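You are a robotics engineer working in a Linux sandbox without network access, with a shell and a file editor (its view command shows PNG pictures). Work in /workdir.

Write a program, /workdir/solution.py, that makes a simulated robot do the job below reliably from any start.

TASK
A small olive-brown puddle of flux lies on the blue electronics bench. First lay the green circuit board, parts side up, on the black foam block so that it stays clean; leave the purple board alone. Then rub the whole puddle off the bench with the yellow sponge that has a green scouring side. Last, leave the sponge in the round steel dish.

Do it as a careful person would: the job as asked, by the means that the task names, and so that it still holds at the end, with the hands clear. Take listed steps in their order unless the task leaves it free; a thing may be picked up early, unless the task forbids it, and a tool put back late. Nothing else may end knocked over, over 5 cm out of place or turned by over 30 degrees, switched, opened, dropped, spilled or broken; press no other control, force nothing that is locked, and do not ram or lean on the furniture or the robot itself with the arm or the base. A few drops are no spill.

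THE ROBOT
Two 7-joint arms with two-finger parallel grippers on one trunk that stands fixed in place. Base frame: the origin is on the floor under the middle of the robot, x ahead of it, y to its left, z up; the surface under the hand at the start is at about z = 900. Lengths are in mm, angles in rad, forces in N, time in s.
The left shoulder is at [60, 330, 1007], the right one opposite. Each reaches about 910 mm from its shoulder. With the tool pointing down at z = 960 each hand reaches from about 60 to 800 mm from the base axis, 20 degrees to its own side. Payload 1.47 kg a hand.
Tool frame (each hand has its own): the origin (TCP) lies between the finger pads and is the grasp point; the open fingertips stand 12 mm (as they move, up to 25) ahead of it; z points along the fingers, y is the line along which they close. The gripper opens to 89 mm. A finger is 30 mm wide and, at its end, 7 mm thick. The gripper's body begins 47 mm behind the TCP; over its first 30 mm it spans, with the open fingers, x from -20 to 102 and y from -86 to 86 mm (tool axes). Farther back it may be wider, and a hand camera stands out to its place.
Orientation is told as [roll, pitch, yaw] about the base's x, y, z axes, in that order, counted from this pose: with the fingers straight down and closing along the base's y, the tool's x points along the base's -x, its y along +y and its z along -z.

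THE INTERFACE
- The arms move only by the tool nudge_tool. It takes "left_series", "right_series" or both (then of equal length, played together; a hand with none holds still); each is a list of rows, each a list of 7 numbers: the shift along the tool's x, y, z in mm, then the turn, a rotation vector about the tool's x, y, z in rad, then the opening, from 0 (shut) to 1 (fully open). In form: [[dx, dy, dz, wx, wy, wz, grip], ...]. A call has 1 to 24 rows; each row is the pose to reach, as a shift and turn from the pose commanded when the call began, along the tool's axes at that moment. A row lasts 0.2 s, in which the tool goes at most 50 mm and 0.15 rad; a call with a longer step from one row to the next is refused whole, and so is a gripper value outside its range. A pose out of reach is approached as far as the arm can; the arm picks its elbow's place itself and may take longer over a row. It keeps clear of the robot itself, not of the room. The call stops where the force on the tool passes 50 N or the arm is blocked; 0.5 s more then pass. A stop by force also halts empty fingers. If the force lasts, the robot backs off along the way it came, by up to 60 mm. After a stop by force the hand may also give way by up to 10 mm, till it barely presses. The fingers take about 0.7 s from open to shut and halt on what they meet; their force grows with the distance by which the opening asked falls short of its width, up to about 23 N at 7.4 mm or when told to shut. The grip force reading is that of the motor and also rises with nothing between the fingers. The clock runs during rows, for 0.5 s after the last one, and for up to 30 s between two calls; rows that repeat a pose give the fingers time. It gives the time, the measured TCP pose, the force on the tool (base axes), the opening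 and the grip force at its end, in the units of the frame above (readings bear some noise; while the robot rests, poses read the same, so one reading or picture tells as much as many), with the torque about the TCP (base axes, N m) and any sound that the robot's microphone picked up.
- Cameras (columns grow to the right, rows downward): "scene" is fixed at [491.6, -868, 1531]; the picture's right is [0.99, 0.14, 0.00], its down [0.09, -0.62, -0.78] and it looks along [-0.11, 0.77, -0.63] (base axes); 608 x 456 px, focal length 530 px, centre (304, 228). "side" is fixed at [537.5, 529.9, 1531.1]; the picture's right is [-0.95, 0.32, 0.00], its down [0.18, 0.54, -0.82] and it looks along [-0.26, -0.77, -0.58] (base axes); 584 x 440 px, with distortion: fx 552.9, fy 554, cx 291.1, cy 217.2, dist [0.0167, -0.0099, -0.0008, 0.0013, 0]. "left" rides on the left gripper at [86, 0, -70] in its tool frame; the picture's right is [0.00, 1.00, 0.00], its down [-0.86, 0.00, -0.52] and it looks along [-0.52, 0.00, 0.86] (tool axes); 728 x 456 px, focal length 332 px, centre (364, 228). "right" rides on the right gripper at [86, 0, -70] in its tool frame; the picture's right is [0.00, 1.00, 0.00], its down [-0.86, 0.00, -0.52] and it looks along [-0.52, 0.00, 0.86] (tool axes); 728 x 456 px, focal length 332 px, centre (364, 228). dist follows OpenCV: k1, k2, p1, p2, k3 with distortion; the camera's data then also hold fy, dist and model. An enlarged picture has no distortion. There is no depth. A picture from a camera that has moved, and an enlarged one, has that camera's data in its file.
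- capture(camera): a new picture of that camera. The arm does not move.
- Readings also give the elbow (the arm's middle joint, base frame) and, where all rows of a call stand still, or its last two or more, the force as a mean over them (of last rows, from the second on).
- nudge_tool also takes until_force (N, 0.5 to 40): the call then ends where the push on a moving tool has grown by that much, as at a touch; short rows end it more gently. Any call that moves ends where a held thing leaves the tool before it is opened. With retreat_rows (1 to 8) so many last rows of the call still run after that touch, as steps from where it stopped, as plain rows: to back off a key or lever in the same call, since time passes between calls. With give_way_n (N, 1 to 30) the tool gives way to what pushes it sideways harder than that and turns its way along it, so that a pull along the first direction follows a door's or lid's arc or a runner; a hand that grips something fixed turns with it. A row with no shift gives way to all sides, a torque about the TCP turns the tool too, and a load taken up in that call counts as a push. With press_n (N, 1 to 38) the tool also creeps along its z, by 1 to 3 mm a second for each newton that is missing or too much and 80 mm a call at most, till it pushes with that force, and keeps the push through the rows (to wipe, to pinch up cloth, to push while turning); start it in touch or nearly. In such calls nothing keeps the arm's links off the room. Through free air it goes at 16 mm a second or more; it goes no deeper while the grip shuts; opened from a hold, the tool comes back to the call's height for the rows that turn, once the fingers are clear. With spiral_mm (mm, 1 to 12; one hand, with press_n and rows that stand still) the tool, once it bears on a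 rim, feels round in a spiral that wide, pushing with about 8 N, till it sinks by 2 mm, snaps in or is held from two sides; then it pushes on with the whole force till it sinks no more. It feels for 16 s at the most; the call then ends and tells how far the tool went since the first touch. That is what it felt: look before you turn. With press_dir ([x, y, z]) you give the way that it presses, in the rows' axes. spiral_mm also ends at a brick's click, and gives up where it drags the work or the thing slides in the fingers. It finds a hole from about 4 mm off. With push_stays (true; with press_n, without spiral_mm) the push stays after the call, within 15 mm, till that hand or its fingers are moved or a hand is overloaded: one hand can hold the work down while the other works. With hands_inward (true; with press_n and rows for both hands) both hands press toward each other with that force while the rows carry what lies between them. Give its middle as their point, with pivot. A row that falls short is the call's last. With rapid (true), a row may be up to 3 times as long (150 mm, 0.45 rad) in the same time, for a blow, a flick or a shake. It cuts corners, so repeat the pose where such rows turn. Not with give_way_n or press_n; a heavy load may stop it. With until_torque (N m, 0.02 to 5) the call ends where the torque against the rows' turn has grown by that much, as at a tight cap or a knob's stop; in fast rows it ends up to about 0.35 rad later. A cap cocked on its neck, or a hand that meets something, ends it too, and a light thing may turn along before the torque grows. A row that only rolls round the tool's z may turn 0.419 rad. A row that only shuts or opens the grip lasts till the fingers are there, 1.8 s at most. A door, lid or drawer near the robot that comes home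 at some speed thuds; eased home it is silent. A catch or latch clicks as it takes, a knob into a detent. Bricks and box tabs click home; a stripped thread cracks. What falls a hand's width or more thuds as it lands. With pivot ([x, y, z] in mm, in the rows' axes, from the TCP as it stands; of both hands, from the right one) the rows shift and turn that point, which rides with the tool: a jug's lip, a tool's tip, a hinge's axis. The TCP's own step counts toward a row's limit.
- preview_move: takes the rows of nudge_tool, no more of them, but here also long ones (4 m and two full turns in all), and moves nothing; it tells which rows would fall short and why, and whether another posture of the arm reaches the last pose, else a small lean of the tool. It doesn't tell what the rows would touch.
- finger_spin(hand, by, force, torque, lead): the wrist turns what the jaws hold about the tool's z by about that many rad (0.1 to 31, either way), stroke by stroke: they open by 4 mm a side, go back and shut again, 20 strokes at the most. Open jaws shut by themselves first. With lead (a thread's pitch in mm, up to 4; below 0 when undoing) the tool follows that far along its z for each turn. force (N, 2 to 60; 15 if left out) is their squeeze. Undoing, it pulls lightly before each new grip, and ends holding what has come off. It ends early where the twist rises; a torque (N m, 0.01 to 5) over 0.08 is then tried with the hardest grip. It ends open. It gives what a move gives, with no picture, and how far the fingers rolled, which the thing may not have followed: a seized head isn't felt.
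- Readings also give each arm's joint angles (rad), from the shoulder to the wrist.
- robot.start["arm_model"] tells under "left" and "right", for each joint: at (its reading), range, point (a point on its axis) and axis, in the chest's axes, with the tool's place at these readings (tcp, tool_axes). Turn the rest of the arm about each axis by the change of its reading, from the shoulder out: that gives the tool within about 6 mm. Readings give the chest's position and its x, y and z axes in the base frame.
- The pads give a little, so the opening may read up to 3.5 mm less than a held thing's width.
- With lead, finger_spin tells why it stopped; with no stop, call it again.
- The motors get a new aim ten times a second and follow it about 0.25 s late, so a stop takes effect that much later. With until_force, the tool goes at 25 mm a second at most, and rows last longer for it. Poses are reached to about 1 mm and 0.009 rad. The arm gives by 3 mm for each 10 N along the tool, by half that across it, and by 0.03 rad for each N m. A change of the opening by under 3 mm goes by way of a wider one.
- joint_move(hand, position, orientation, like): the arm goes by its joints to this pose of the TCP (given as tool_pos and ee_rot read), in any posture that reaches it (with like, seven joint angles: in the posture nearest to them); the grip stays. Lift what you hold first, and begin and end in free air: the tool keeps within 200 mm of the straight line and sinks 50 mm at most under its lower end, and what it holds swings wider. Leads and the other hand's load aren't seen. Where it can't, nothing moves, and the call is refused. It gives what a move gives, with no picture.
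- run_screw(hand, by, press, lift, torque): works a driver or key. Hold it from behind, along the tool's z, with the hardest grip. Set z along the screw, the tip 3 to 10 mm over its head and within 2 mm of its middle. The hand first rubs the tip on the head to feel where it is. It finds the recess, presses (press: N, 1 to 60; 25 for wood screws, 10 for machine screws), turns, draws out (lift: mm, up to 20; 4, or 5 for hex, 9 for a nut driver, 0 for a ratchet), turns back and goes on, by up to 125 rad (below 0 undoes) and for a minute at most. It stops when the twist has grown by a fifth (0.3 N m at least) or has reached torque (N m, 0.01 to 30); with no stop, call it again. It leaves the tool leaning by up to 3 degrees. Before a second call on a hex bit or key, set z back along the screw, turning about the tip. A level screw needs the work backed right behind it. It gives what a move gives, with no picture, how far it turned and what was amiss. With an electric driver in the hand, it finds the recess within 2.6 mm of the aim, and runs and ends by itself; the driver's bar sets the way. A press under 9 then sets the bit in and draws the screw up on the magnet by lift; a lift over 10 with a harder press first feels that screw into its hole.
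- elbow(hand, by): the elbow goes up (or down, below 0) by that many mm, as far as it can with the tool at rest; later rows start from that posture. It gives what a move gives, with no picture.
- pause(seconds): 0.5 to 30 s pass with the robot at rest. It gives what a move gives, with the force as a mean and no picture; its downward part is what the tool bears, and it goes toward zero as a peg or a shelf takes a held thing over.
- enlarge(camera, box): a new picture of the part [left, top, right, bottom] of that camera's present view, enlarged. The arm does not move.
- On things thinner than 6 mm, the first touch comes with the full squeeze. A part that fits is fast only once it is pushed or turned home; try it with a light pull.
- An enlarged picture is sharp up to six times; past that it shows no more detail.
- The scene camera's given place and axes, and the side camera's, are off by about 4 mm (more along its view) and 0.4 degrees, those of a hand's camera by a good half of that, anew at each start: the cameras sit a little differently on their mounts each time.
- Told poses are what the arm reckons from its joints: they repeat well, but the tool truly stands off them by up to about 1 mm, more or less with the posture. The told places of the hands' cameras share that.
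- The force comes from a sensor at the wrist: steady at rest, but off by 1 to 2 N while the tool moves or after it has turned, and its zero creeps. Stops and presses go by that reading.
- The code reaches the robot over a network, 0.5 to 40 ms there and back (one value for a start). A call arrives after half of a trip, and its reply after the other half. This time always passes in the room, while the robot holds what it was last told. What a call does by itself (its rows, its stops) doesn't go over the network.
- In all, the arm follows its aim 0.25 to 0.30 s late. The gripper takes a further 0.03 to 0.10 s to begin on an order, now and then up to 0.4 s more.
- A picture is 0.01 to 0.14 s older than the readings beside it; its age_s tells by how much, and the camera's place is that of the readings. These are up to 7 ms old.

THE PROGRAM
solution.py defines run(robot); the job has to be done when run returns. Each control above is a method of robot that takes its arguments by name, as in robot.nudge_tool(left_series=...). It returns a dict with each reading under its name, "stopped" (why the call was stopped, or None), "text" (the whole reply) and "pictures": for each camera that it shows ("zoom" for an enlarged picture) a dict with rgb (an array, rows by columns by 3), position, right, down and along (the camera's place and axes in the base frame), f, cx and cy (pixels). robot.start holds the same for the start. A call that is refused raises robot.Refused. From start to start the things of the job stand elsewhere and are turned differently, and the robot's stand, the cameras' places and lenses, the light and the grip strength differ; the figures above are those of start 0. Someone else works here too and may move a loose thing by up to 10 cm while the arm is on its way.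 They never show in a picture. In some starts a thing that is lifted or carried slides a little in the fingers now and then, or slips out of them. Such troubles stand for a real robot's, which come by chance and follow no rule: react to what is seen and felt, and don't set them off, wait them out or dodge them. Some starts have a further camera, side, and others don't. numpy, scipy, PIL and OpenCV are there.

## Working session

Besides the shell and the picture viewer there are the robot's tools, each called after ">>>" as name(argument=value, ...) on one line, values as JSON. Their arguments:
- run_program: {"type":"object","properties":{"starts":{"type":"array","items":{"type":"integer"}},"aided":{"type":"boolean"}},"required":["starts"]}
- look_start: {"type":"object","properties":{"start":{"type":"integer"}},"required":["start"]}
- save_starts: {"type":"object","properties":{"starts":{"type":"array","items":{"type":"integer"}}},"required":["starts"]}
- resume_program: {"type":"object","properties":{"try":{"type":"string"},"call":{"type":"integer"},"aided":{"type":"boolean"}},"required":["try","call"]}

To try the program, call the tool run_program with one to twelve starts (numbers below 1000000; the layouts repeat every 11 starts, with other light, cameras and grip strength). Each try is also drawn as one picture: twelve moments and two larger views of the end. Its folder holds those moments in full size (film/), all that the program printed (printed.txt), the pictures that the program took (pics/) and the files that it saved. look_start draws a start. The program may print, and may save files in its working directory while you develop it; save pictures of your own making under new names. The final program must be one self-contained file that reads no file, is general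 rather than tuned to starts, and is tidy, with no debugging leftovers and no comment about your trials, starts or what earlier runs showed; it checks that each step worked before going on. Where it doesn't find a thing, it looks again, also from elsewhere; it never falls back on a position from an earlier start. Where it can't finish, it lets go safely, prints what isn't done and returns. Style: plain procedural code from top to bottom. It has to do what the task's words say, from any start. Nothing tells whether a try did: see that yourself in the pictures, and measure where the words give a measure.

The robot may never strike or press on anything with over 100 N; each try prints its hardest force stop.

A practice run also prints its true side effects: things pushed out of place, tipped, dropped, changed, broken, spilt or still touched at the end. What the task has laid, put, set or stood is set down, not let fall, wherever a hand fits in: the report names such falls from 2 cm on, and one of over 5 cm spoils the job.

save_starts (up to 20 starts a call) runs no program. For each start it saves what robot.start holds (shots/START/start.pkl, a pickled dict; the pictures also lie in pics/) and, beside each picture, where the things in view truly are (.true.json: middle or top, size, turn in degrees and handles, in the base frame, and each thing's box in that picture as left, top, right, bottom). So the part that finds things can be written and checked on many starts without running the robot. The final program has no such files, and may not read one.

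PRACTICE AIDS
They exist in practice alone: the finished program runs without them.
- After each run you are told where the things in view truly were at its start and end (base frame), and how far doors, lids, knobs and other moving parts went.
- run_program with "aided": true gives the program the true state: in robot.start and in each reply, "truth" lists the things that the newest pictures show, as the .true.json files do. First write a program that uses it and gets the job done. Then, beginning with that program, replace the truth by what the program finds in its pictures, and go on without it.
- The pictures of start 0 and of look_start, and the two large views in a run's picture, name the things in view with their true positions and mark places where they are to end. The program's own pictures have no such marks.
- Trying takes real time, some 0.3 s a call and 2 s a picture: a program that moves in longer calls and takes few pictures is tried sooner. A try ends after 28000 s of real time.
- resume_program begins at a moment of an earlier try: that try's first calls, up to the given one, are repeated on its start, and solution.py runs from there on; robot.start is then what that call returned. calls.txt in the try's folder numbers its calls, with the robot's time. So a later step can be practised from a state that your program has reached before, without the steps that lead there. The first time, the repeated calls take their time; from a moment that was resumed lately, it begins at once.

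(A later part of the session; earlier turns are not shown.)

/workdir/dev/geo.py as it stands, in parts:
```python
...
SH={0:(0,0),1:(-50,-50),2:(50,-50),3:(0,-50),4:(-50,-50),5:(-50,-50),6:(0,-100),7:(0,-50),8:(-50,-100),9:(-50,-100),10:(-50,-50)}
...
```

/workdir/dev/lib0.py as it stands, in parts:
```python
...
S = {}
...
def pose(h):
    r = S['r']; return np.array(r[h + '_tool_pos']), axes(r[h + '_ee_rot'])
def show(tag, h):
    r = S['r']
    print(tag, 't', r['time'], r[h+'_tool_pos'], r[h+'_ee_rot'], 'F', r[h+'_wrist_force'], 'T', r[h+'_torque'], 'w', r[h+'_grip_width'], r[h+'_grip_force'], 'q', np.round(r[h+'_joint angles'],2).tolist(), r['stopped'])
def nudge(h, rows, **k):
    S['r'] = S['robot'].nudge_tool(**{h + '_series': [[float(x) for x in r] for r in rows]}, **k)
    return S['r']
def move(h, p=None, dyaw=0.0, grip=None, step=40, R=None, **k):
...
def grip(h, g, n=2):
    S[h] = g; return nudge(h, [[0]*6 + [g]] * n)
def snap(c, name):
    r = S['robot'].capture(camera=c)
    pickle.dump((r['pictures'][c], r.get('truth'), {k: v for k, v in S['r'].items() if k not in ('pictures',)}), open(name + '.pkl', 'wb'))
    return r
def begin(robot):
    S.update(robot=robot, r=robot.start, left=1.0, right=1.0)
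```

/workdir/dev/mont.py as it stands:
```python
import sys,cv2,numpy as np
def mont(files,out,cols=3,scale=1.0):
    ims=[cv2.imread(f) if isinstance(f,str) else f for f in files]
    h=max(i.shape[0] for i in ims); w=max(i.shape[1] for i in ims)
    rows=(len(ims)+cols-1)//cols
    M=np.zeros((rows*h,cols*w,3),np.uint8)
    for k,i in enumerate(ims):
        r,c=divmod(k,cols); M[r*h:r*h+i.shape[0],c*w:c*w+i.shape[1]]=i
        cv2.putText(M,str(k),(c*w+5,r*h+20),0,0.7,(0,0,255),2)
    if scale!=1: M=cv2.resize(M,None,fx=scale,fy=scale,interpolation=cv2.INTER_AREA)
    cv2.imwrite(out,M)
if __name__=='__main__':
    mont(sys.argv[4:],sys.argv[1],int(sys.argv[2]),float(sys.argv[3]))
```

View /workdir/dev/m.png

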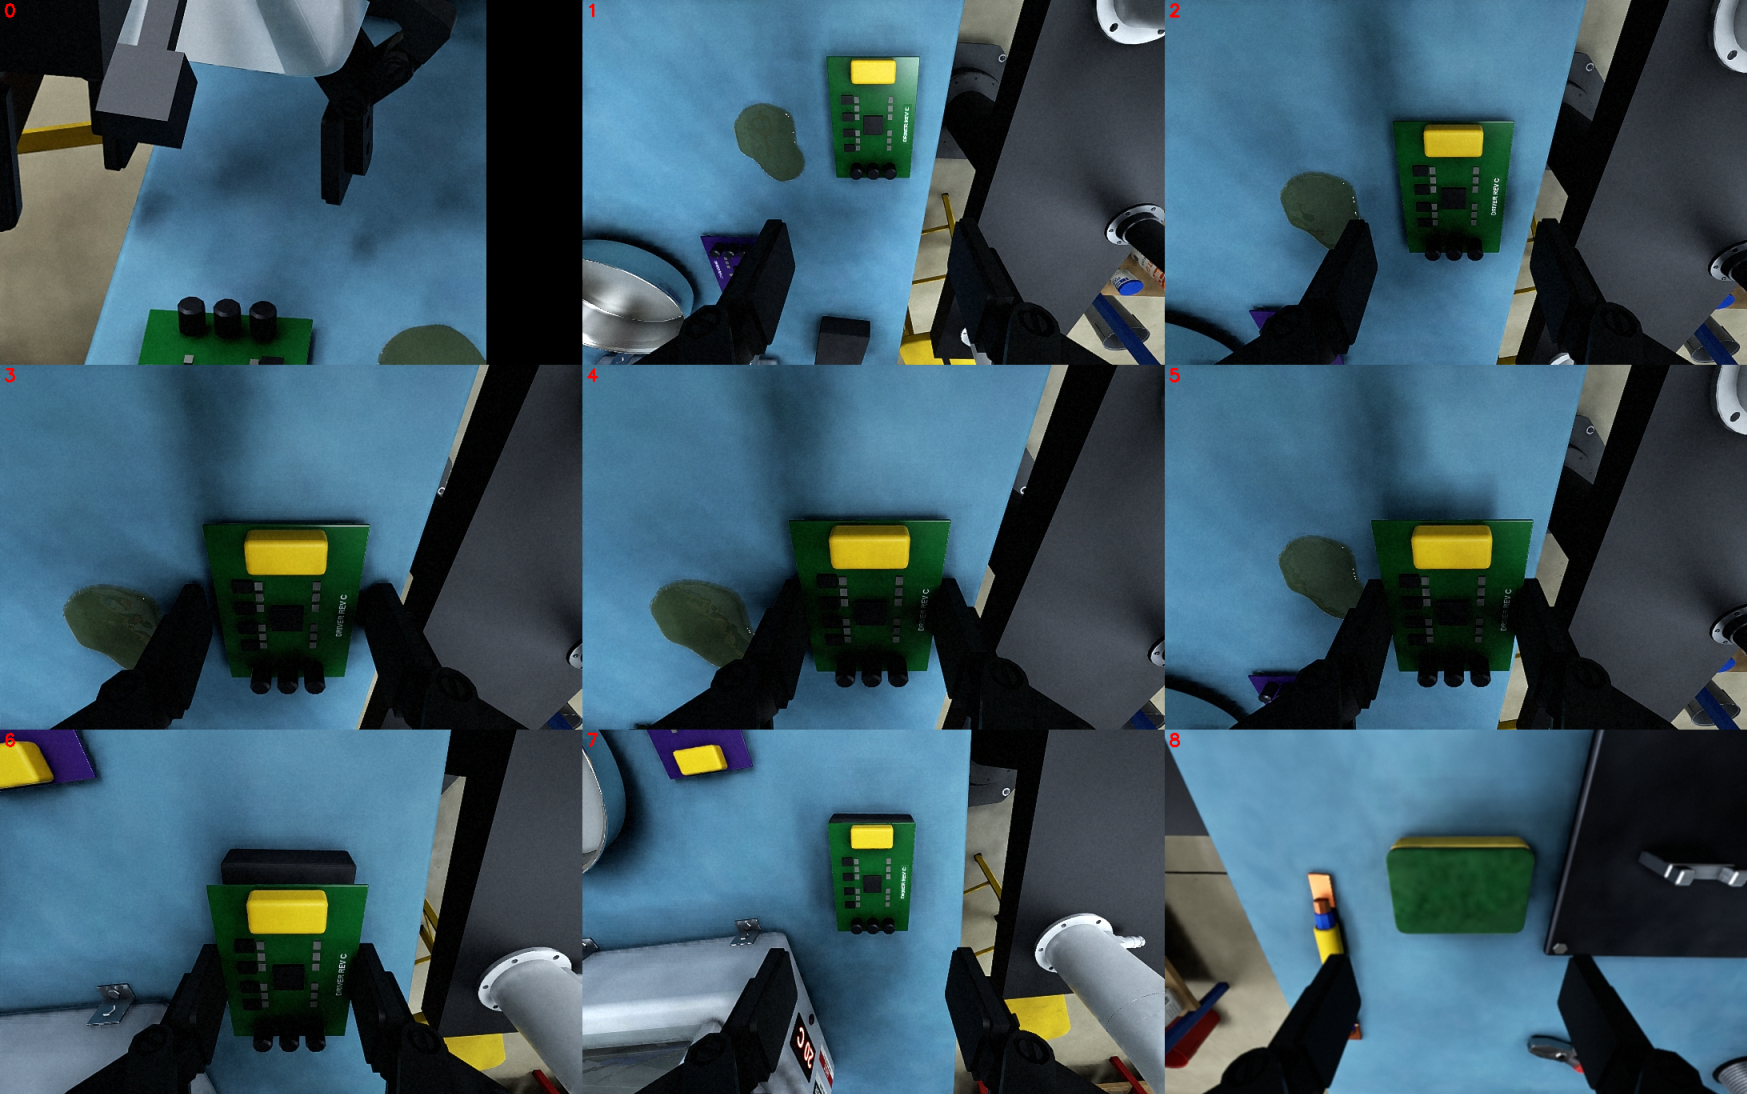

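```bash
cd /workdir; cat > dev/e3.py <<'E'
def sp(r): print([(t['centre'],t.get('top_z')) for t in r['truth'] if 'sponge' in t['name']])
def path(h,pts,**k):
    p0,R0=pose(h); rows=[[*(R0.T@np.array([p[0]-p0[0],p[1]-p0[1],0])),0,0,0,S[h]] for p in pts]
    return nudge(h,rows,**k)
def run(robot):
    begin(robot); h='right'; S['left']=0.8
    move(h,[484,-448,930],grip=0.9,step=25); show('low',h)
    grip(h,0.0,3); show('shut',h)
    move(h,[484,-448,960],step=15); show('lift',h); sp(snap(h,'d1'))
    move(h,[430,-190,950],step=30); show('over',h)
    move(h,[430,-190,915],step=2,until_force=3); show('touch',h)
    for k in range(3):
        pts=[(430,-190)]*4+[(430,-190+d) for d in (-12,-24,-12,0,12,24,12,0)]
        path(h,pts,press_n=8); show('rub',h); print(S['r']['text'][-300:])
        move(h,[430,-190,960]); move(h,[430,-290,960]); sp(snap(h,f'e{k}'))
        move(h,[430,-190,945]);move(h,[430,-190,915],step=2,until_force=3); show('touch',h)
    move(h,[430,-190,960])
E
cat dev/lib0.py dev/e3.py > solution.py; sed -i "s/r\['stopped'\])$/str(r['stopped'])[:60])/" solution.py dev/lib0.py
```

```text
(no output)
```

>>> resume_program(try="003_start0", call=54, aided=true)

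```text
start 0: the program ran to its end; ended at 101 s after 25 calls; force stops 0; side effects: none; picture: runs/004_start0/film.png
truly, at the start (base frame, mm): unsoldered circuit board middle [342.0, -114.0, 909.0], turned -96.0 degrees; antistatic foam block middle [380.0, 80.0, 911.0]; sponge middle [484.0, -448.0, 916.0]; parts dish top [599.0, -29.0, 914.0], turned -93.0 degrees; reflow plate start key middle [465.0, 165.0, 955.0], slid to -0.0 (shut 0.0, open 4.0); unsoldered circuit board middle [480.0, -50.0, 909.0], turned 90.0 degrees; steel parts dish middle [599.0, -29.0, 921.0], turned -93.0 degrees; reflow plate lid middle [569.0, 250.0, 1020.0], turned to -0.0 degrees (shut 0.0, open 95.0); blue battery link shrink sleeve middle [372.0, -510.0, 909.0], slid to -0.0 (shut 0.0, open 40.0); crimped battery link middle [370.0, -550.0, 908.0], turned 87.0 degrees; hot air stand power switch middle [693.0, -280.0, 970.0], turned to 0.0 degrees (shut 0.0, open 90.0); hot air stand heat dial middle [693.0, -360.0, 975.0], turned to 0.0 degrees (shut 0.0, open 180.0)
truly, at the end (base frame, mm): unsoldered circuit board middle [380.0, 82.0, 931.0], turned -97.0 degrees; antistatic foam block middle [380.0, 82.0, 911.0]; sponge middle [393.0, -311.0, 916.0]; parts dish top [599.0, -29.0, 914.0], turned -93.0 degrees; unsoldered circuit board middle [480.0, -50.0, 909.0], turned 90.0 degrees; steel parts dish middle [599.0, -29.0, 921.0], turned -93.0 degrees; reflow plate start key middle [465.0, 165.0, 955.0], slid to -0.0 (shut 0.0, open 4.0); hot air stand power switch middle [693.0, -280.0, 970.0], turned to 0.0 degrees (shut 0.0, open 90.0); hot air stand heat dial middle [693.0, -360.0, 975.0], turned to 0.0 degrees (shut 0.0, open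 180.0); reflow plate lid middle [569.0, 250.0, 1020.0], turned to -0.0 degrees (shut 0.0, open 95.0); blue battery link shrink sleeve middle [372.0, -510.0, 909.0], slid to -0.0 (shut 0.0, open 40.0); crimped battery link middle [370.0, -550.0, 908.0], turned 87.0 degrees; bin of relays middle [820.0, -70.0, 937.0], turned -90.0 degrees; relay middle [839.0, -41.0, 916.0], turned -179.0 degrees
truly, parts that move: reflow plate start key slides from 0 (shut) to 4 (open) mm: -0 at the start, -0 to -0 on the way, -0 at the end; reflow plate lid turns from 0 (shut) to 95 (open) degrees: -0 at the start, -0 to -0 on the way, -0 at the end; blue battery link shrink sleeve slides from 0 (shut) to 40 (open) mm: -0 at the start, -0 to -0 on the way, -0 at the end; hot air stand power switch turns from 0 (shut) to 90 (open) degrees: 0 at the start, 0 to 0 on the way, 0 at the end; hot air stand heat dial turns from 0 (shut) to 180 (open) degrees: 0 at the start, 0 to 0 on the way, 0 at the end; drivers drawer slides from 0 (shut) to 396 (open) mm: 0 at the start, 0 to 0 on the way, 0 at the end; lug crimper ram slides from 0 (shut) to 57 (open) mm: -0 at the start, -0 to -0 on the way, -0 at the end
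0.06] w 0.0 19.1 q [1.09, -0.29, -0.68, 2.32, -0.22, 1.06, -1.04] stopped in row 9 (right hand): the held thing left the tool;
touch t 73.0 [432.4, -189.9, 949.8] [0.012, -0.01, -1.558] F [-1.0, 0.5, 6.6] T [-0.02, -0.07, 0.0] w 0.0 18.3 q [1.09, -0.29, -0.68, 2.33, -0.22, 1.05, -1.04] stopped in row 5 (right hand): the force on the tool changed
rub t 75.9 [428.2, -189.4, 942.4] [0.003, 0.0, -1.557] F [-0.3, 2.1, 2.4] T [-0.03, 0.02, 0.02] w 0.0 18.9 q [1.07, -0.29, -0.66, 2.35, -0.21, 1.03, -1.05] None
_force: 18.9
right_joint angles: [1.068, -0.288, -0.661, 2.349, -0.208, 1.03, -1.049]
right_elbow: [67.0, -383.9, 1300.1]
right joints allow a turn about the tool's z of: [4.189, -2.618]
chest position: [-0.1, 0.0, 1006.9]
chest axes: [[1.0, 0.0, 0.0001], [0.0, 1.0, -0.0001], [-0.0001, 0.0001, 1.0]]
[([443.0, -317.0, 930.0], 965.0)]
touch t 81.9 [430.2, -190.3, 924.4] [0.002, -0.002, -1.558] F [0.3, -0.2, 0.7] T [0.04, 0.08, 0.0] w 0.0 18.8 q [1.05, -0.25, -0.66, 2.37, -0.18, 0.97, -1.07] stopped in row 12 (right hand): the force on the tool change
rub t 84.9 [430.9, -186.3, 924.1] [0.005, 0.002, -1.555] F [0.3, 4.1, 7.1] T [0.02, 0.0, 0.0] w 0.0 18.9 q [1.03, -0.24, -0.64, 2.37, -0.18, 0.96, -1.08] None
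force: 18.9
right_joint angles: [1.035, -0.239, -0.639, 2.374, -0.175, 0.962, -1.077]
right_elbow: [72.0, -371.0, 1302.1]
right joints allow a turn about the tool's z of: [4.189, -2.618]
chest position: [-0.2, 0.1, 1006.9]
chest axes: [[1.0, 0.0, 0.0001], [0.0, 1.0, -0.0002], [-0.0001, 0.0002, 1.0]]
[([393.0, -311.0, 916.0], 932.0)]
touch t 91.0 [430.6, -189.8, 924.4] [0.002, -0.002, -1.559] F [-0.4, 0.5, 0.1] T [-0.07, -0.03, 0.01] w 0.0 18.3 q [1.01, -0.24, -0.62, 2.37, -0.17, 0.97, -1.08] stopped in row 13 (right hand): the force on the tool change
rub t 94.0 [430.3, -187.3, 924.0] [0.005, 0.002, -1.557] F [-1.1, 4.8, 8.0] T [-0.04, 0.02, -0.03] w 0.0 18.6 q [1.0, -0.24, -0.6, 2.38, -0.16, 0.96, -1.09] None
force: 18.6
right_joint angles: [0.997, -0.237, -0.604, 2.377, -0.164, 0.962, -1.086]
right_elbow: [70.1, -369.0, 1302.0]
right joints allow a turn about the tool's z of: [4.189, -2.618]
chest position: [-0.3, 0.1, 1006.9]
chest axes: [[1.0, 0.0, 0.0002], [0.0, 1.0, -0.0002], [-0.0002, 0.0002, 1.0]]
[([393.0, -311.0, 916.0], 932.0)]
touch t 100.3 [429.9, -190.1, 924.3] [0.002, -0.001, -1.558] F [0.0, -0.3, -0.2] T [0.02, 0.05, 0.0] w 0.0 18.9 q [0.97, -0.24, -0.59, 2.38, -0.16, 0.97, -1.09] stopped in row 13 (right hand): the force on the tool change
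```

```bash
cd /workdir; d=$(ls -d runs/* | tail -1); grep -E '^(low|shut|lift|over|touch|rub|\[)' $d/printed.txt | cut -c1-200; python3 dev/mont.py dev/m.png 2 0.9 $(ls $d/pics/*png | tail -4)
```

```text
low t 64.1 [486.5, -447.6, 934.4] [0.0, -0.002, -1.553] F [-1.3, -0.2, 10.6] T [0.07, 0.12, -0.06] w 82.4 5.4 q [1.07, -0.2, -1.29, 2.19, -0.23, 1.02, -1.68] None
shut t 67.4 [489.9, -447.8, 941.8] [0.014, 0.002, -1.552] F [1.1, 0.6, 22.7] T [0.01, 0.1, -0.02] w 3.6 13.6 q [1.06, -0.22, -1.27, 2.18, -0.24, 1.02, -1.67] None
lift t 68.4 [479.9, -447.7, 950.8] [0.003, 0.0, -1.552] F [0.7, -0.3, 6.5] T [0.05, -0.02, -0.04] w 0.0 9.2 q [1.0, -0.28, -1.2, 2.18, -0.29, 1.07, -1.63] None
[([479.0, -448.0, 920.0], 945.0)]
over t 71.4 [432.4, -191.8, 951.2] [0.005, -0.011, -1.56] F [0.7, -2.6, 3.9] T [-0.16, -0.08, -0.06] w 0.0 19.1 q [1.09, -0.29, -0.68, 2.32, -0.22, 1.06, -1.04] stopped in row 9 (right hand): the held
touch t 73.0 [432.4, -189.9, 949.8] [0.012, -0.01, -1.558] F [-1.0, 0.5, 6.6] T [-0.02, -0.07, 0.0] w 0.0 18.3 q [1.09, -0.29, -0.68, 2.33, -0.22, 1.05, -1.04] stopped in row 5 (right hand): the force
rub t 75.9 [428.2, -189.4, 942.4] [0.003, 0.0, -1.557] F [-0.3, 2.1, 2.4] T [-0.03, 0.02, 0.02] w 0.0 18.9 q [1.07, -0.29, -0.66, 2.35, -0.21, 1.03, -1.05] None
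[([443.0, -317.0, 930.0], 965.0)]
touch t 81.9 [430.2, -190.3, 924.4] [0.002, -0.002, -1.558] F [0.3, -0.2, 0.7] T [0.04, 0.08, 0.0] w 0.0 18.8 q [1.05, -0.25, -0.66, 2.37, -0.18, 0.97, -1.07] stopped in row 12 (right hand): the force
rub t 84.9 [430.9, -186.3, 924.1] [0.005, 0.002, -1.555] F [0.3, 4.1, 7.1] T [0.02, 0.0, 0.0] w 0.0 18.9 q [1.03, -0.24, -0.64, 2.37, -0.18, 0.96, -1.08] None
[([393.0, -311.0, 916.0], 932.0)]
touch t 91.0 [430.6, -189.8, 924.4] [0.002, -0.002, -1.559] F [-0.4, 0.5, 0.1] T [-0.07, -0.03, 0.01] w 0.0 18.3 q [1.01, -0.24, -0.62, 2.37, -0.17, 0.97, -1.08] stopped in row 13 (right hand): the fo
rub t 94.0 [430.3, -187.3, 924.0] [0.005, 0.002, -1.557] F [-1.1, 4.8, 8.0] T [-0.04, 0.02, -0.03] w 0.0 18.6 q [1.0, -0.24, -0.6, 2.38, -0.16, 0.96, -1.09] None
[([393.0, -311.0, 916.0], 932.0)]
touch t 100.3 [429.9, -190.1, 924.3] [0.002, -0.001, -1.558] F [0.0, -0.3, -0.2] T [0.02, 0.05, 0.0] w 0.0 18.9 q [0.97, -0.24, -0.59, 2.38, -0.16, 0.97, -1.09] stopped in row 13 (right hand): the for
```

View /workdir/dev/m.png

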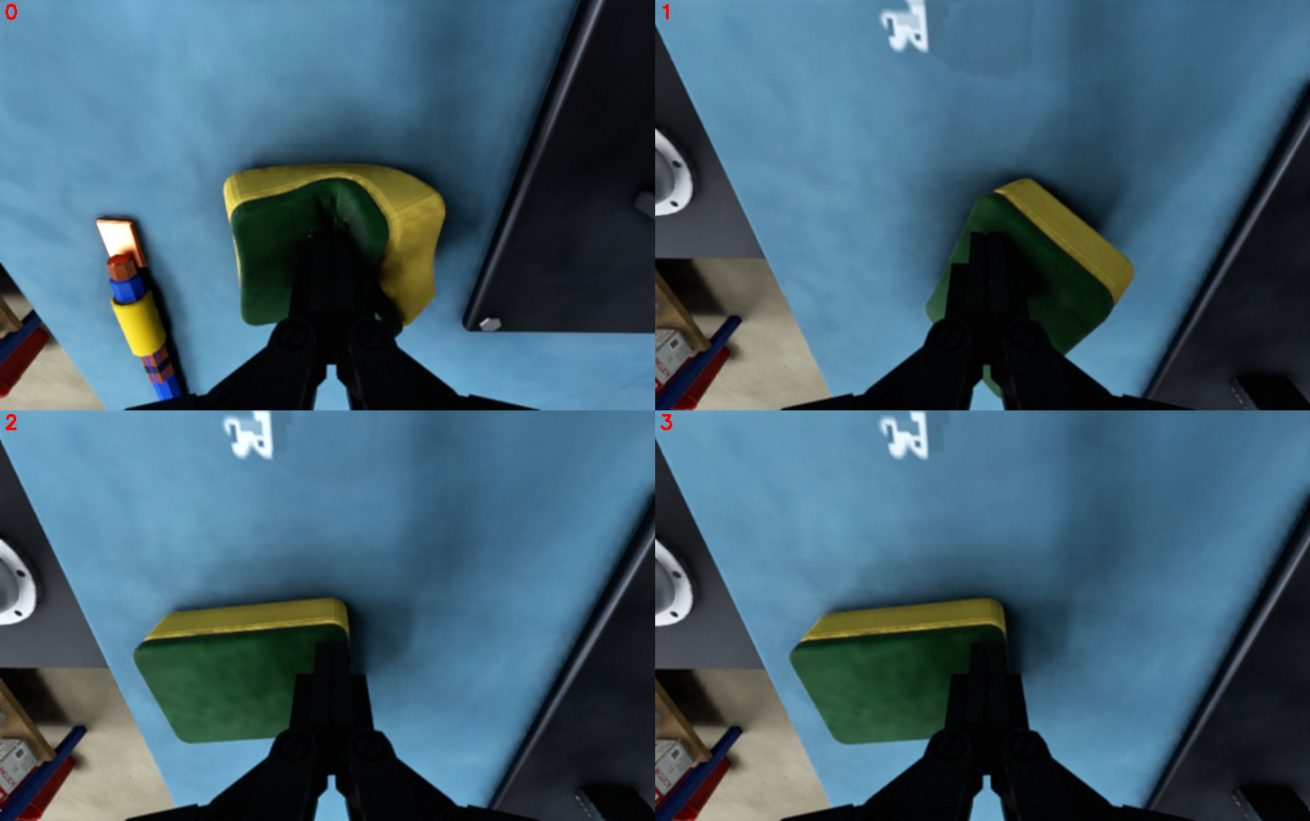

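```bash
cd /workdir; cat > dev/e3.py <<'E'
def sp(r): print([(t['centre'],t.get('top_z')) for t in r['truth'] if 'sponge' in t['name']])
def path(h,pts,**k):
    p0,R0=pose(h); rows=[[*(R0.T@np.array([p[0]-p0[0],p[1]-p0[1],0])),0,0,0,S[h]] for p in pts]
    return nudge(h,rows,**k)
def run(robot):
    begin(robot); h='right'; S['left']=0.8
    move(h,[484,-448,1000],dyaw=np.radians(90)); show('low',h)
    move(h,[484,-448,931],grip=0.9,step=25); show('low',h)
    for w in (56,52,48,44,40):
        grip(h,w/89,3); show(f'shut {w}',h)
    move(h,[484,-448,960],step=15); show('lift',h); sp(snap(h,'d1'))
    move(h,[430,-190,950],step=30,dyaw=np.radians(-90)); show('over',h);sp(snap(h,'d2'))
    move('left',[400,40,1080],grip=1.0)
    move(h,[430,-190,915],step=2,until_force=3); show('touch',h)
    for k in range(3):
        pts=[(430,-190)]*4+[(430,-190+d) for d in (-12,-24,-12,0,12,24,12,0)]
        path(h,pts,press_n=6); show('rub',h)
        if k==0: sp(snap(h,'d3'))
        move(h,[430,-190,960]); move(h,[430,-290,1000]); sp(snap(h,f'e{k}')); snap('left',f'f{k}')
        move(h,[430,-190,945]);move(h,[430,-190,915],step=2,until_force=3); show('touch',h)
    move(h,[430,-190,960])
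E
cat dev/lib0.py dev/e3.py > solution.py
```

```text
(no output)
```

>>> resume_program(try="003_start0", call=54, aided=true)

```text
start 0: the program ran to its end; ended at 112 s after 36 calls; force stops 0; side effects: sponge is still touched; picture: runs/005_start0/film.png
truly, at the start (base frame, mm): unsoldered circuit board middle [342.0, -114.0, 909.0], turned -96.0 degrees; antistatic foam block middle [380.0, 80.0, 911.0]; sponge middle [484.0, -448.0, 916.0]; parts dish top [599.0, -29.0, 914.0], turned -93.0 degrees; reflow plate start key middle [465.0, 165.0, 955.0], slid to -0.0 (shut 0.0, open 4.0); unsoldered circuit board middle [480.0, -50.0, 909.0], turned 90.0 degrees; steel parts dish middle [599.0, -29.0, 921.0], turned -93.0 degrees; reflow plate lid middle [569.0, 250.0, 1020.0], turned to -0.0 degrees (shut 0.0, open 95.0); blue battery link shrink sleeve middle [372.0, -510.0, 909.0], slid to -0.0 (shut 0.0, open 40.0); crimped battery link middle [370.0, -550.0, 908.0], turned 87.0 degrees; hot air stand power switch middle [693.0, -280.0, 970.0], turned to 0.0 degrees (shut 0.0, open 90.0); hot air stand heat dial middle [693.0, -360.0, 975.0], turned to 0.0 degrees (shut 0.0, open 180.0)
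truly, at the end (base frame, mm): unsoldered circuit board middle [380.0, 82.0, 931.0], turned -97.0 degrees; antistatic foam block middle [380.0, 82.0, 911.0]; sponge middle [429.0, -191.0, 939.0]; parts dish top [599.0, -29.0, 914.0], turned -93.0 degrees; unsoldered circuit board middle [480.0, -50.0, 909.0], turned 90.0 degrees; reflow plate start key middle [465.0, 165.0, 955.0], slid to -0.0 (shut 0.0, open 4.0); steel parts dish middle [599.0, -29.0, 921.0], turned -93.0 degrees; reflow plate lid middle [569.0, 250.0, 1020.0], turned to -0.0 degrees (shut 0.0, open 95.0); hot air stand power switch middle [693.0, -280.0, 970.0], turned to 0.0 degrees (shut 0.0, open 90.0); hot air stand heat dial middle [693.0, -360.0, 975.0], turned to 0.0 degrees (shut 0.0, open 180.0); blue battery link shrink sleeve middle [372.0, -510.0, 909.0], slid to -0.0 (shut 0.0, open 40.0); crimped battery link middle [370.0, -550.0, 908.0], turned 87.0 degrees; bin of relays middle [820.0, -70.0, 937.0], turned -90.0 degrees; strip fuse middle [795.0, 83.0, 908.0], turned 179.0 degrees; relay middle [839.0, -41.0, 916.0], turned -179.0 degrees
truly, parts that move: reflow plate start key slides from 0 (shut) to 4 (open) mm: -0 at the start, -0 to -0 on the way, -0 at the end; reflow plate lid turns from 0 (shut) to 95 (open) degrees: -0 at the start, -0 to -0 on the way, -0 at the end; blue battery link shrink sleeve slides from 0 (shut) to 40 (open) mm: -0 at the start, -0 to -0 on the way, -0 at the end; hot air stand power switch turns from 0 (shut) to 90 (open) degrees: 0 at the start, 0 to 0 on the way, 0 at the end; hot air stand heat dial turns from 0 (shut) to 180 (open) degrees: 0 at the start, 0 to 0 on the way, 0 at the end; drivers drawer slides from 0 (shut) to 396 (open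) mm: 0 at the start, 0 to 0 on the way, 0 at the end; lug crimper ram slides from 0 (shut) to 57 (open) mm: -0 at the start, -0 to -0 on the way, -0 at the end; tapes drawer slides from 0 (shut) to 396 (open) mm: 0 at the start, 0 to 0 on the way, 0 at the end
[0.05, -0.06, 0.0] w 54.1 6.2 q [1.34, -0.72, -1.39, 2.16, -0.76, 1.25, -2.85] None
shut 48 t 72.3 [484.6, -447.6, 932.1] [-0.003, -0.004, 0.018] F [-0.8, -0.2, 3.8] T [0.01, -0.05, -0.01] w 50.7 8.2 q [1.34, -0.72, -1.39, 2.16, -0.76, 1.24, -2.85] None
shut 44 t 73.7 [484.5, -448.0, 933.0] [-0.003, -0.005, 0.018] F [-0.7, -0.1, 4.4] T [0.04, -0.08, -0.01] w 46.8 8.7 q [1.34, -0.72, -1.38, 2.16, -0.76, 1.24, -2.85] None
shut 40 t 75.0 [484.6, -448.1, 933.4] [-0.004, -0.009, 0.017] F [-1.1, 0.0, 5.0] T [0.02, -0.11, 0.0] w 43.2 9.6 q [1.34, -0.72, -1.38, 2.16, -0.76, 1.24, -2.85] None
lift t 76.0 [483.5, -447.7, 957.9] [-0.005, -0.007, 0.019] F [-0.8, 0.0, -0.5] T [-0.01, -0.11, -0.01] w 42.9 7.8 q [1.32, -0.71, -1.32, 2.12, -0.72, 1.3, -2.87] None
[([484.0, -448.0, 937.0], 954.0)]
over t 79.1 [430.6, -190.5, 950.1] [-0.01, -0.005, -1.553] F [-0.4, -0.9, -0.3] T [0.13, 0.01, -0.05] w 42.9 7.4 q [1.19, -0.31, -0.77, 2.31, -0.24, 1.08, -1.03] None
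[([430.0, -192.0, 929.0], 947.0)]
touch t 84.0 [431.3, -190.2, 936.0] [-0.01, -0.003, -1.551] F [0.0, -0.2, 1.0] T [0.0, 0.03, -0.01] w 42.9 8.5 q [1.19, -0.28, -0.78, 2.34, -0.23, 1.03, -1.04] stopped in row 10 (right hand): the force on the tool change
rub t 86.9 [429.6, -187.4, 931.5] [-0.007, 0.002, -1.548] F [0.1, 4.1, 4.9] T [0.06, 0.01, 0.0] w 43.2 9.1 q [1.17, -0.28, -0.76, 2.35, -0.22, 1.01, -1.05] None
[([429.0, -187.0, 916.0], 933.0)]
[([429.0, -292.0, 979.0], 997.0)]
touch t 92.1 [430.1, -189.4, 936.3] [-0.01, -0.004, -1.552] F [0.1, 0.1, 0.9] T [0.03, 0.03, 0.01] w 42.9 8.0 q [1.15, -0.28, -0.74, 2.34, -0.22, 1.03, -1.05] stopped in row 8 (right hand): the force on the tool changed
rub t 95.0 [430.3, -187.9, 932.1] [-0.007, 0.002, -1.55] F [0.1, 3.7, 4.7] T [0.03, -0.03, -0.01] w 43.2 8.8 q [1.13, -0.27, -0.73, 2.35, -0.2, 1.01, -1.06] None
[([429.0, -290.0, 979.0], 997.0)]
touch t 101.7 [431.2, -190.9, 935.4] [-0.01, -0.004, -1.551] F [0.3, -0.3, 2.1] T [-0.02, 0.03, -0.01] w 42.9 8.2 q [1.11, -0.26, -0.71, 2.34, -0.2, 1.02, -1.07] stopped in row 8 (right hand): the force on the tool changed
rub t 104.7 [430.4, -187.0, 931.7] [-0.007, 0.0, -1.548] F [0.5, 3.6, 5.0] T [0.04, 0.06, 0.01] w 43.2 8.8 q [1.09, -0.26, -0.69, 2.35, -0.19, 1.0, -1.07] None
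[([429.0, -290.0, 979.0], 997.0)]
touch t 111.5 [430.0, -191.0, 935.9] [-0.01, -0.003, -1.552] F [-0.2, 0.1, 1.3] T [-0.05, -0.01, 0.01] w 42.9 8.7 q [1.07, -0.26, -0.68, 2.34, -0.19, 1.02, -1.08] stopped in row 7 (right hand): the force on the tool changed
```

```bash
cd /workdir; d=$(ls -d runs/* | tail -1); grep -E '^(low|shut|lift|over|touch|rub|\[)' $d/printed.txt | cut -c1-160 | head -12; python3 dev/mont.py dev/m.png 3 0.9 $(ls $d/pics/*png | tail -9)
```

```text
low t 65.8 [484.0, -447.4, 999.6] [-0.002, 0.0, 0.019] F [-0.5, 0.1, -0.1] T [-0.01, -0.08, -0.01] w 88.9 0.0 q [1.28, -0.64, -1.26, 2.04, -0.62, 1.38, -2.93] N
low t 66.9 [484.4, -447.9, 931.3] [-0.004, 0.0, 0.019] F [-0.7, -0.4, -0.3] T [0.05, -0.1, 0.0] w 80.1 0.0 q [1.35, -0.72, -1.39, 2.16, -0.76, 1.25, -2.85] None
shut 56 t 68.5 [484.2, -447.7, 931.7] [-0.004, -0.002, 0.019] F [-0.5, -0.3, 1.9] T [0.04, -0.08, -0.01] w 58.0 4.1 q [1.34, -0.72, -1.39, 2.16, -0.75, 1.25, -2
shut 52 t 70.5 [484.4, -447.6, 932.1] [-0.004, -0.002, 0.019] F [-0.7, -0.5, 2.9] T [0.05, -0.06, 0.0] w 54.1 6.2 q [1.34, -0.72, -1.39, 2.16, -0.76, 1.25, -2.8
shut 48 t 72.3 [484.6, -447.6, 932.1] [-0.003, -0.004, 0.018] F [-0.8, -0.2, 3.8] T [0.01, -0.05, -0.01] w 50.7 8.2 q [1.34, -0.72, -1.39, 2.16, -0.76, 1.24, -2
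shut 44 t 73.7 [484.5, -448.0, 933.0] [-0.003, -0.005, 0.018] F [-0.7, -0.1, 4.4] T [0.04, -0.08, -0.01] w 46.8 8.7 q [1.34, -0.72, -1.38, 2.16, -0.76, 1.24, -2
shut 40 t 75.0 [484.6, -448.1, 933.4] [-0.004, -0.009, 0.017] F [-1.1, 0.0, 5.0] T [0.02, -0.11, 0.0] w 43.2 9.6 q [1.34, -0.72, -1.38, 2.16, -0.76, 1.24, -2.85
lift t 76.0 [483.5, -447.7, 957.9] [-0.005, -0.007, 0.019] F [-0.8, 0.0, -0.5] T [-0.01, -0.11, -0.01] w 42.9 7.8 q [1.32, -0.71, -1.32, 2.12, -0.72, 1.3, -2.87
[([484.0, -448.0, 937.0], 954.0)]
over t 79.1 [430.6, -190.5, 950.1] [-0.01, -0.005, -1.553] F [-0.4, -0.9, -0.3] T [0.13, 0.01, -0.05] w 42.9 7.4 q [1.19, -0.31, -0.77, 2.31, -0.24, 1.08, -1.03
[([430.0, -192.0, 929.0], 947.0)]
touch t 84.0 [431.3, -190.2, 936.0] [-0.01, -0.003, -1.551] F [0.0, -0.2, 1.0] T [0.0, 0.03, -0.01] w 42.9 8.5 q [1.19, -0.28, -0.78, 2.34, -0.23, 1.03, -1.04] 
```

View /workdir/dev/m.png

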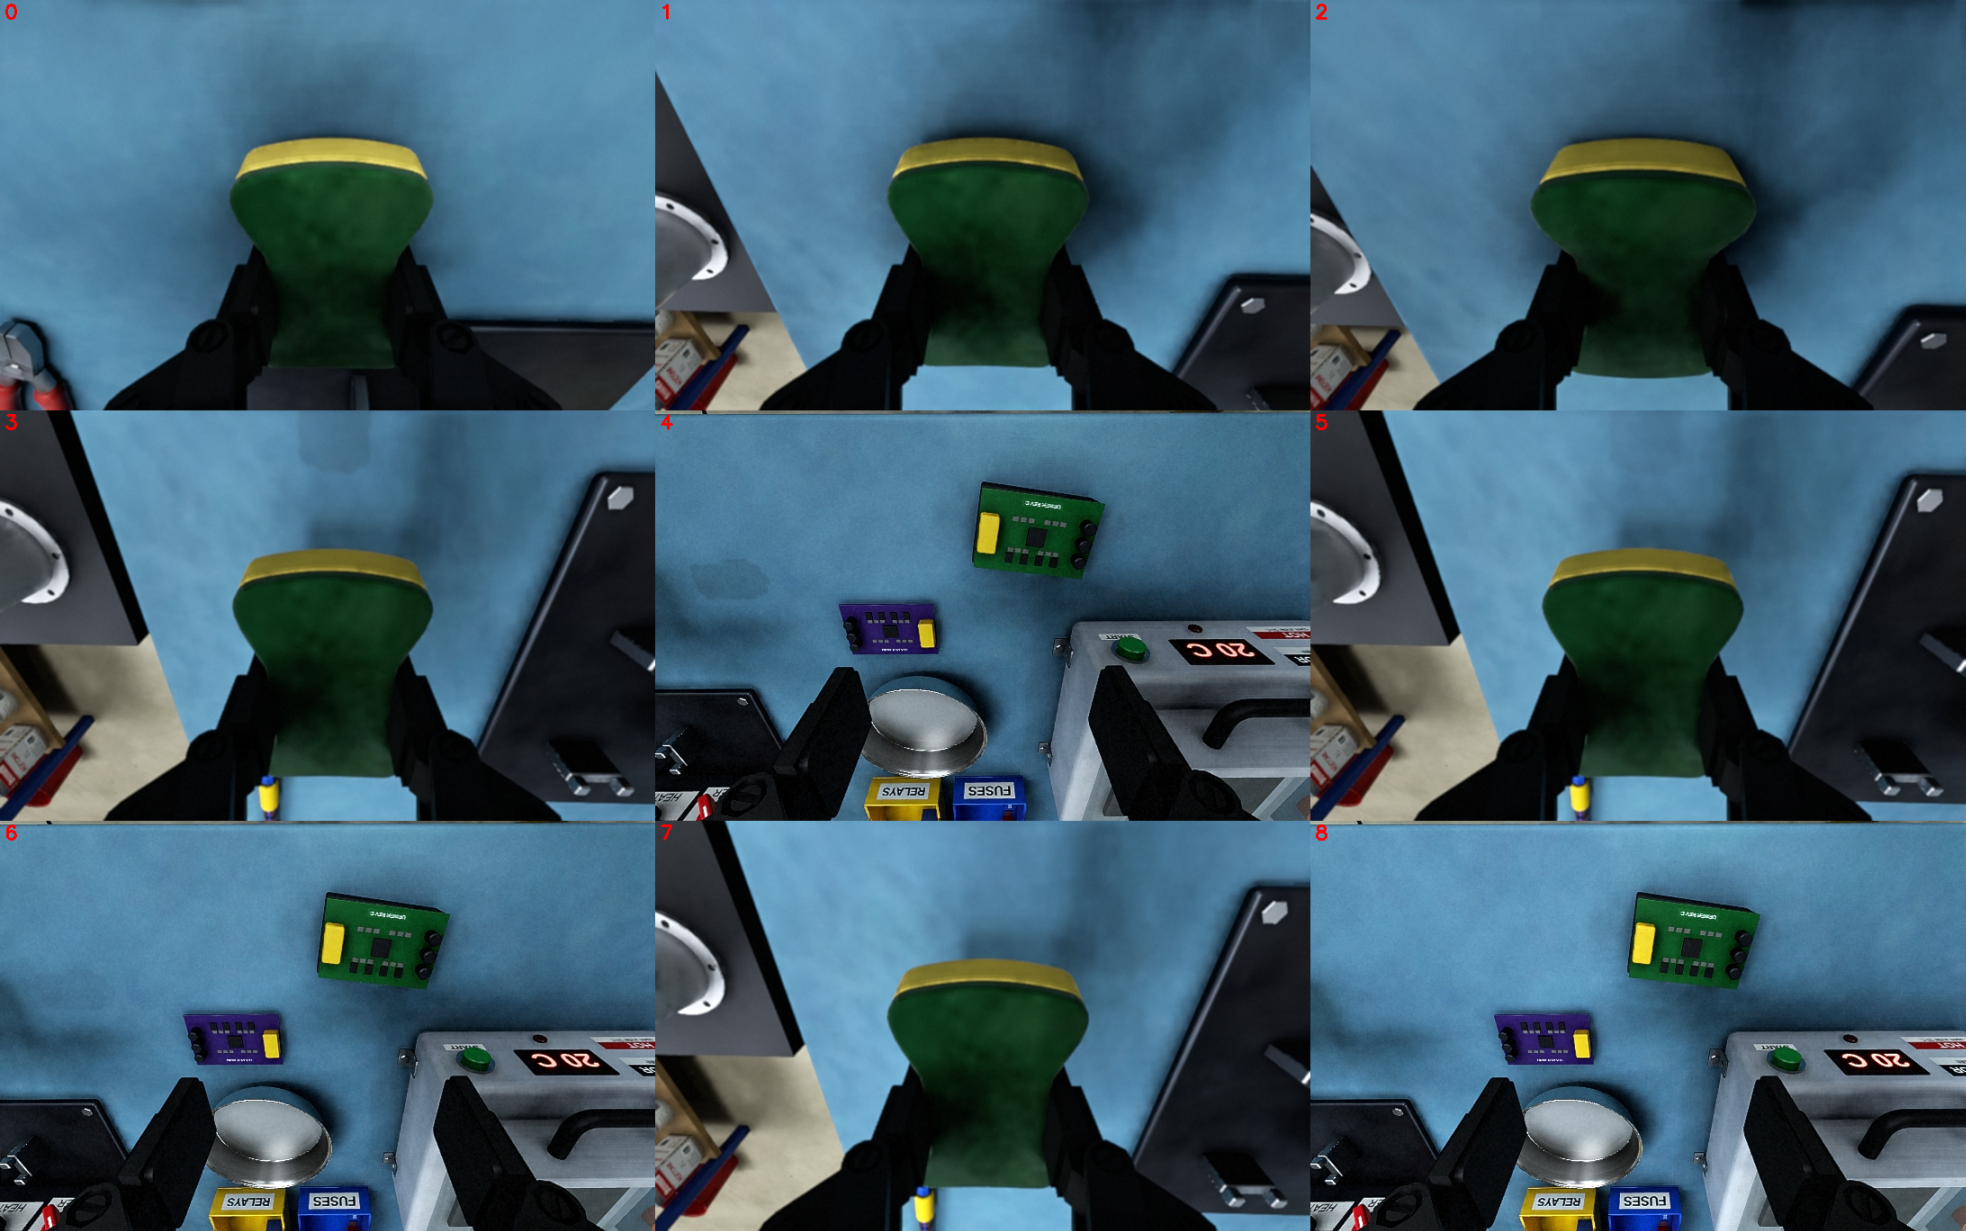

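```bash
cd /workdir; python3 - <<'E'
import pickle,cv2,numpy as np
o=[]
for row,(x0,x1,y0,y1) in (('f',(0,200,110,270)),('e',(270,470,0,160))):
  r=[]
  for k in range(3):
    p=pickle.load(open(f'runs/005_start0/{row}{k}.pkl','rb'))[0]
    a=cv2.GaussianBlur(p['rgb'][y0:y1,x0:x1,::-1].astype(np.float32),(0,0),1)
    b=cv2.GaussianBlur(a,(0,0),15)
    r.append(cv2.resize(np.clip(128+(a/b-1)*900,0,255).astype(np.uint8),None,fx=2,fy=2))
  o.append(np.hstack(r))
cv2.imwrite('dev/m.png',np.vstack(o))
p=pickle.load(open(f'runs/005_start0/f0.pkl','rb'))[0]
print(p['rgb'][185:195,75:95].mean((0,1)),p['rgb'][150:160,75:95].mean((0,1)))
E
```

```text
[ 59.06 101.91 129.58] [ 70.12  119.505 150.845]
```

View /workdir/dev/m.png

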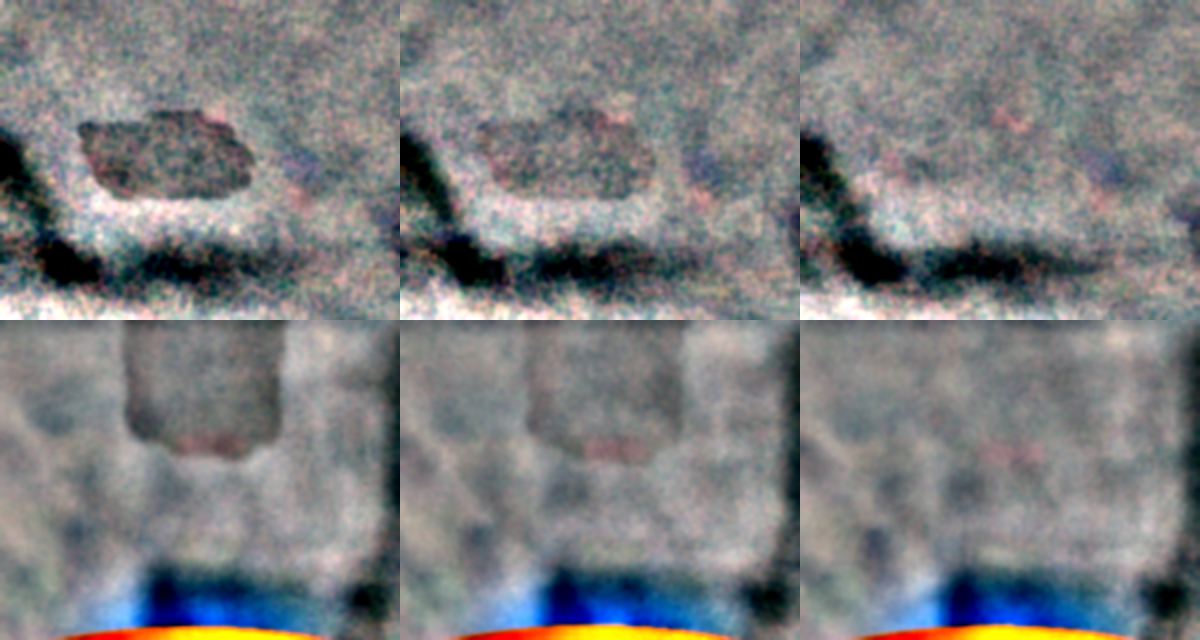

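>>> save_starts(starts=[20,21,22,23,24,25,26,27,28,29,30,31,32,33,34,35,36,37,38,39])

```text
shots/20: start.pkl, pics/000_scene.true.json, pics/000_right.true.json, pics/000_left.true.json, pics/000_side.true.json
shots/21: start.pkl, pics/000_scene.true.json, pics/000_right.true.json, pics/000_left.true.json, pics/000_side.true.json
shots/22: start.pkl, pics/000_scene.true.json, pics/000_right.true.json, pics/000_left.true.json, pics/000_side.true.json
shots/23: start.pkl, pics/000_scene.true.json, pics/000_right.true.json, pics/000_left.true.json, pics/000_side.true.json
shots/24: start.pkl, pics/000_scene.true.json, pics/000_right.true.json, pics/000_left.true.json, pics/000_side.true.json
shots/25: start.pkl, pics/000_scene.true.json, pics/000_right.true.json, pics/000_left.true.json, pics/000_side.true.json
shots/26: start.pkl, pics/000_scene.true.json, pics/000_right.true.json, pics/000_left.true.json, pics/000_side.true.json
shots/27: start.pkl, pics/000_scene.true.json, pics/000_right.true.json, pics/000_left.true.json, pics/000_side.true.json
shots/28: start.pkl, pics/000_scene.true.json, pics/000_right.true.json, pics/000_left.true.json, pics/000_side.true.json
shots/29: start.pkl, pics/000_scene.true.json, pics/000_right.true.json, pics/000_left.true.json, pics/000_side.true.json
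shots/30: start.pkl, pics/000_scene.true.json, pics/000_right.true.json, pics/000_left.true.json, pics/000_side.true.json
shots/31: start.pkl, pics/000_scene.true.json, pics/000_right.true.json, pics/000_left.true.json, pics/000_side.true.json
shots/32: start.pkl, pics/000_scene.true.json, pics/000_right.true.json, pics/000_left.true.json, pics/000_side.true.json
shots/33: start.pkl, pics/000_scene.true.json, pics/000_right.true.json, pics/000_left.true.json, pics/000_side.true.json
shots/34: start.pkl, pics/000_scene.true.json, pics/000_right.true.json, pics/000_left.true.json, pics/000_side.true.json
shots/35: start.pkl, pics/000_scene.true.json, pics/000_right.true.json, pics/000_left.true.json, pics/000_side.true.json
shots/36: start.pkl, pics/000_scene.true.json, pics/000_right.true.json, pics/000_left.true.json, pics/000_side.true.json
shots/37: start.pkl, pics/000_scene.true.json, pics/000_right.true.json, pics/000_left.true.json, pics/000_side.true.json
shots/38: start.pkl, pics/000_scene.true.json, pics/000_right.true.json, pics/000_left.true.json, pics/000_side.true.json
shots/39: start.pkl, pics/000_scene.true.json, pics/000_right.true.json, pics/000_left.true.json, pics/000_side.true.json
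```

```bash
cd /workdir; cat > dev/data.py <<'E'
import pickle,json,glob,numpy as np
from geo import SH
def load(i):
    s=pickle.load(open(f'/workdir/shots/{i}/start.pkl','rb'));T={}
    for f in glob.glob(f'/workdir/shots/{i}/pics/*.true.json'):
        for t in json.load(open(f))['things']:
            n=t['name']
            if 'circuit' in n: n='purple' if np.allclose(np.array(t['centre'][:2])-SH[i%11],(480,-50),atol=2) else 'board'
            n={'antistatic foam block':'foam','steel parts dish':'dish'}.get(n,n)
            if 'corners' in t:
                c=np.array(t['corners'])[:,:2];a,b=c[1]-c[0]+c[2]-c[3],c[2]-c[1]+c[3]-c[0]
                d=a if np.linalg.norm(a)>np.linalg.norm(b) else b;t['yaw']=np.degrees(np.arctan2(d[1],d[0]))
            T[n]=t
    T['puddle']={'centre':[430+SH[i%11][0],-190+SH[i%11][1],900]}
    return s,T
E
cat > dev/col.py <<'E'
import numpy as np,cv2
from data import *
def samp(p,X):
    d=X-p['position'];z=d@p['along'];u=p['cx']+p['f']*(d@p['right'])/z;v=p['cy']+p['f']*(d@p['down'])/z
    h,w=p['rgb'].shape[:2];ok=(u>2)&(u<w-2)&(v>2)&(v<(280 if w==728 else h-2))|((abs(u-364)<110)&(v>2)&(v<h-2))
    return p['b'][v[ok].astype(int),u[ok].astype(int)]
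rng=np.random.default_rng(0)
col={'board':(0,200,0),'sponge':(0,255,255),'foam':(80,80,80),'dish':(255,255,255),'puddle':(0,110,200),'purple':(255,0,200),'bench':(255,160,0)}
I=np.zeros((700,1400,3),np.uint8);B=[];V={k:[] for k in col}
for i in range(40):
    s,T=load(i)
    for c in ('left','right'):
        p=s['pictures'][c];p['b']=cv2.GaussianBlur(p['rgb'].astype(np.float32),(0,0),1)
        a=p['b'].reshape(-1,3);m=(a[:,2]>1.25*a[:,0])&(a[:,1]>1.15*a[:,0])&(a[:,2]>a[:,1])&(a[:,1]>50)
        b=np.median(a[m],0);B.append(b)
        for k,z,r in (('board',902,27),('sponge',932,24),('foam',922,24),('dish',942,55),('puddle',900,13),('purple',902,26),('bench',0,0)):
            if k=='bench':
                X=np.c_[rng.uniform(400,560,60),rng.uniform(-280,-230,60),np.full(60,900)]+[*SH[i%11],0]
            elif k not in T: continue
            else:
                an=rng.uniform(0,6.3,60);rr=r*np.sqrt(rng.uniform(0,1,60));X=np.c_[T[k]['centre'][0]+rr*np.cos(an),T[k]['centre'][1]+rr*np.sin(an),np.full(60,z)]
            q0=samp(p,X)
            for j,q in enumerate((q0+8,q0/b*[90,140,175]+8)):
                x=np.log(q[:,0]/q[:,1]);y=np.log(q[:,2]/q[:,1])
                for xx,yy in zip(x,y): cv2.circle(I,(int(j*700+450+xx*250),int(350-yy*250)),1,col[k],-1)
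            V[k]+=list(q[:,1]-8)
for j in (0,700):
    for t in np.arange(-1.5,1.01,.5): cv2.line(I,(int(j+450+t*250),0),(int(j+450+t*250),700),(0,0,120 if t else 255));cv2.line(I,(0,int(350-t*250)),(1400,int(350-t*250)),(0,0,120 if t else 255))
cv2.imwrite('m.png',I);B=np.array(B);print(np.percentile(B,[0,50,100],axis=0),np.percentile(np.log(B/B[:,1:2]),[0,10,50,90,100],axis=0).round(2))
for k in V: print(k,np.percentile(V[k],[1,10,50,90,99]).round())
print({(load(i)[0]['pictures']['right']['f'],load(i)[0]['pictures']['right']['rgb'].shape,'side' in load(i)[0]['pictures']) for i in range(40)})
E
cd dev; python3 col.py
```

```text
[[ 60.74229813  93.3826828  104.55277252]
 [ 84.1387291  130.90749359 158.67654419]
 [115.15615082 178.83441162 217.27401733]] [[-0.53  0.    0.08]
 [-0.5   0.    0.11]
 [-0.43  0.    0.17]
 [-0.4   0.    0.22]
 [-0.36  0.    0.26]]
board [ 14.  40.  81. 123. 198.]
sponge [ 48.  66.  93. 112. 127.]
foam [30. 37. 47. 55. 61.]
dish [ 32.  58. 146. 202. 225.]
puddle [ 54.  63.  75.  90. 103.]
purple [  6.  15.  31.  72. 125.]
bench [ 82. 112. 142. 167. 187.]
{(331.9, (456, 728, 3), True)}
```

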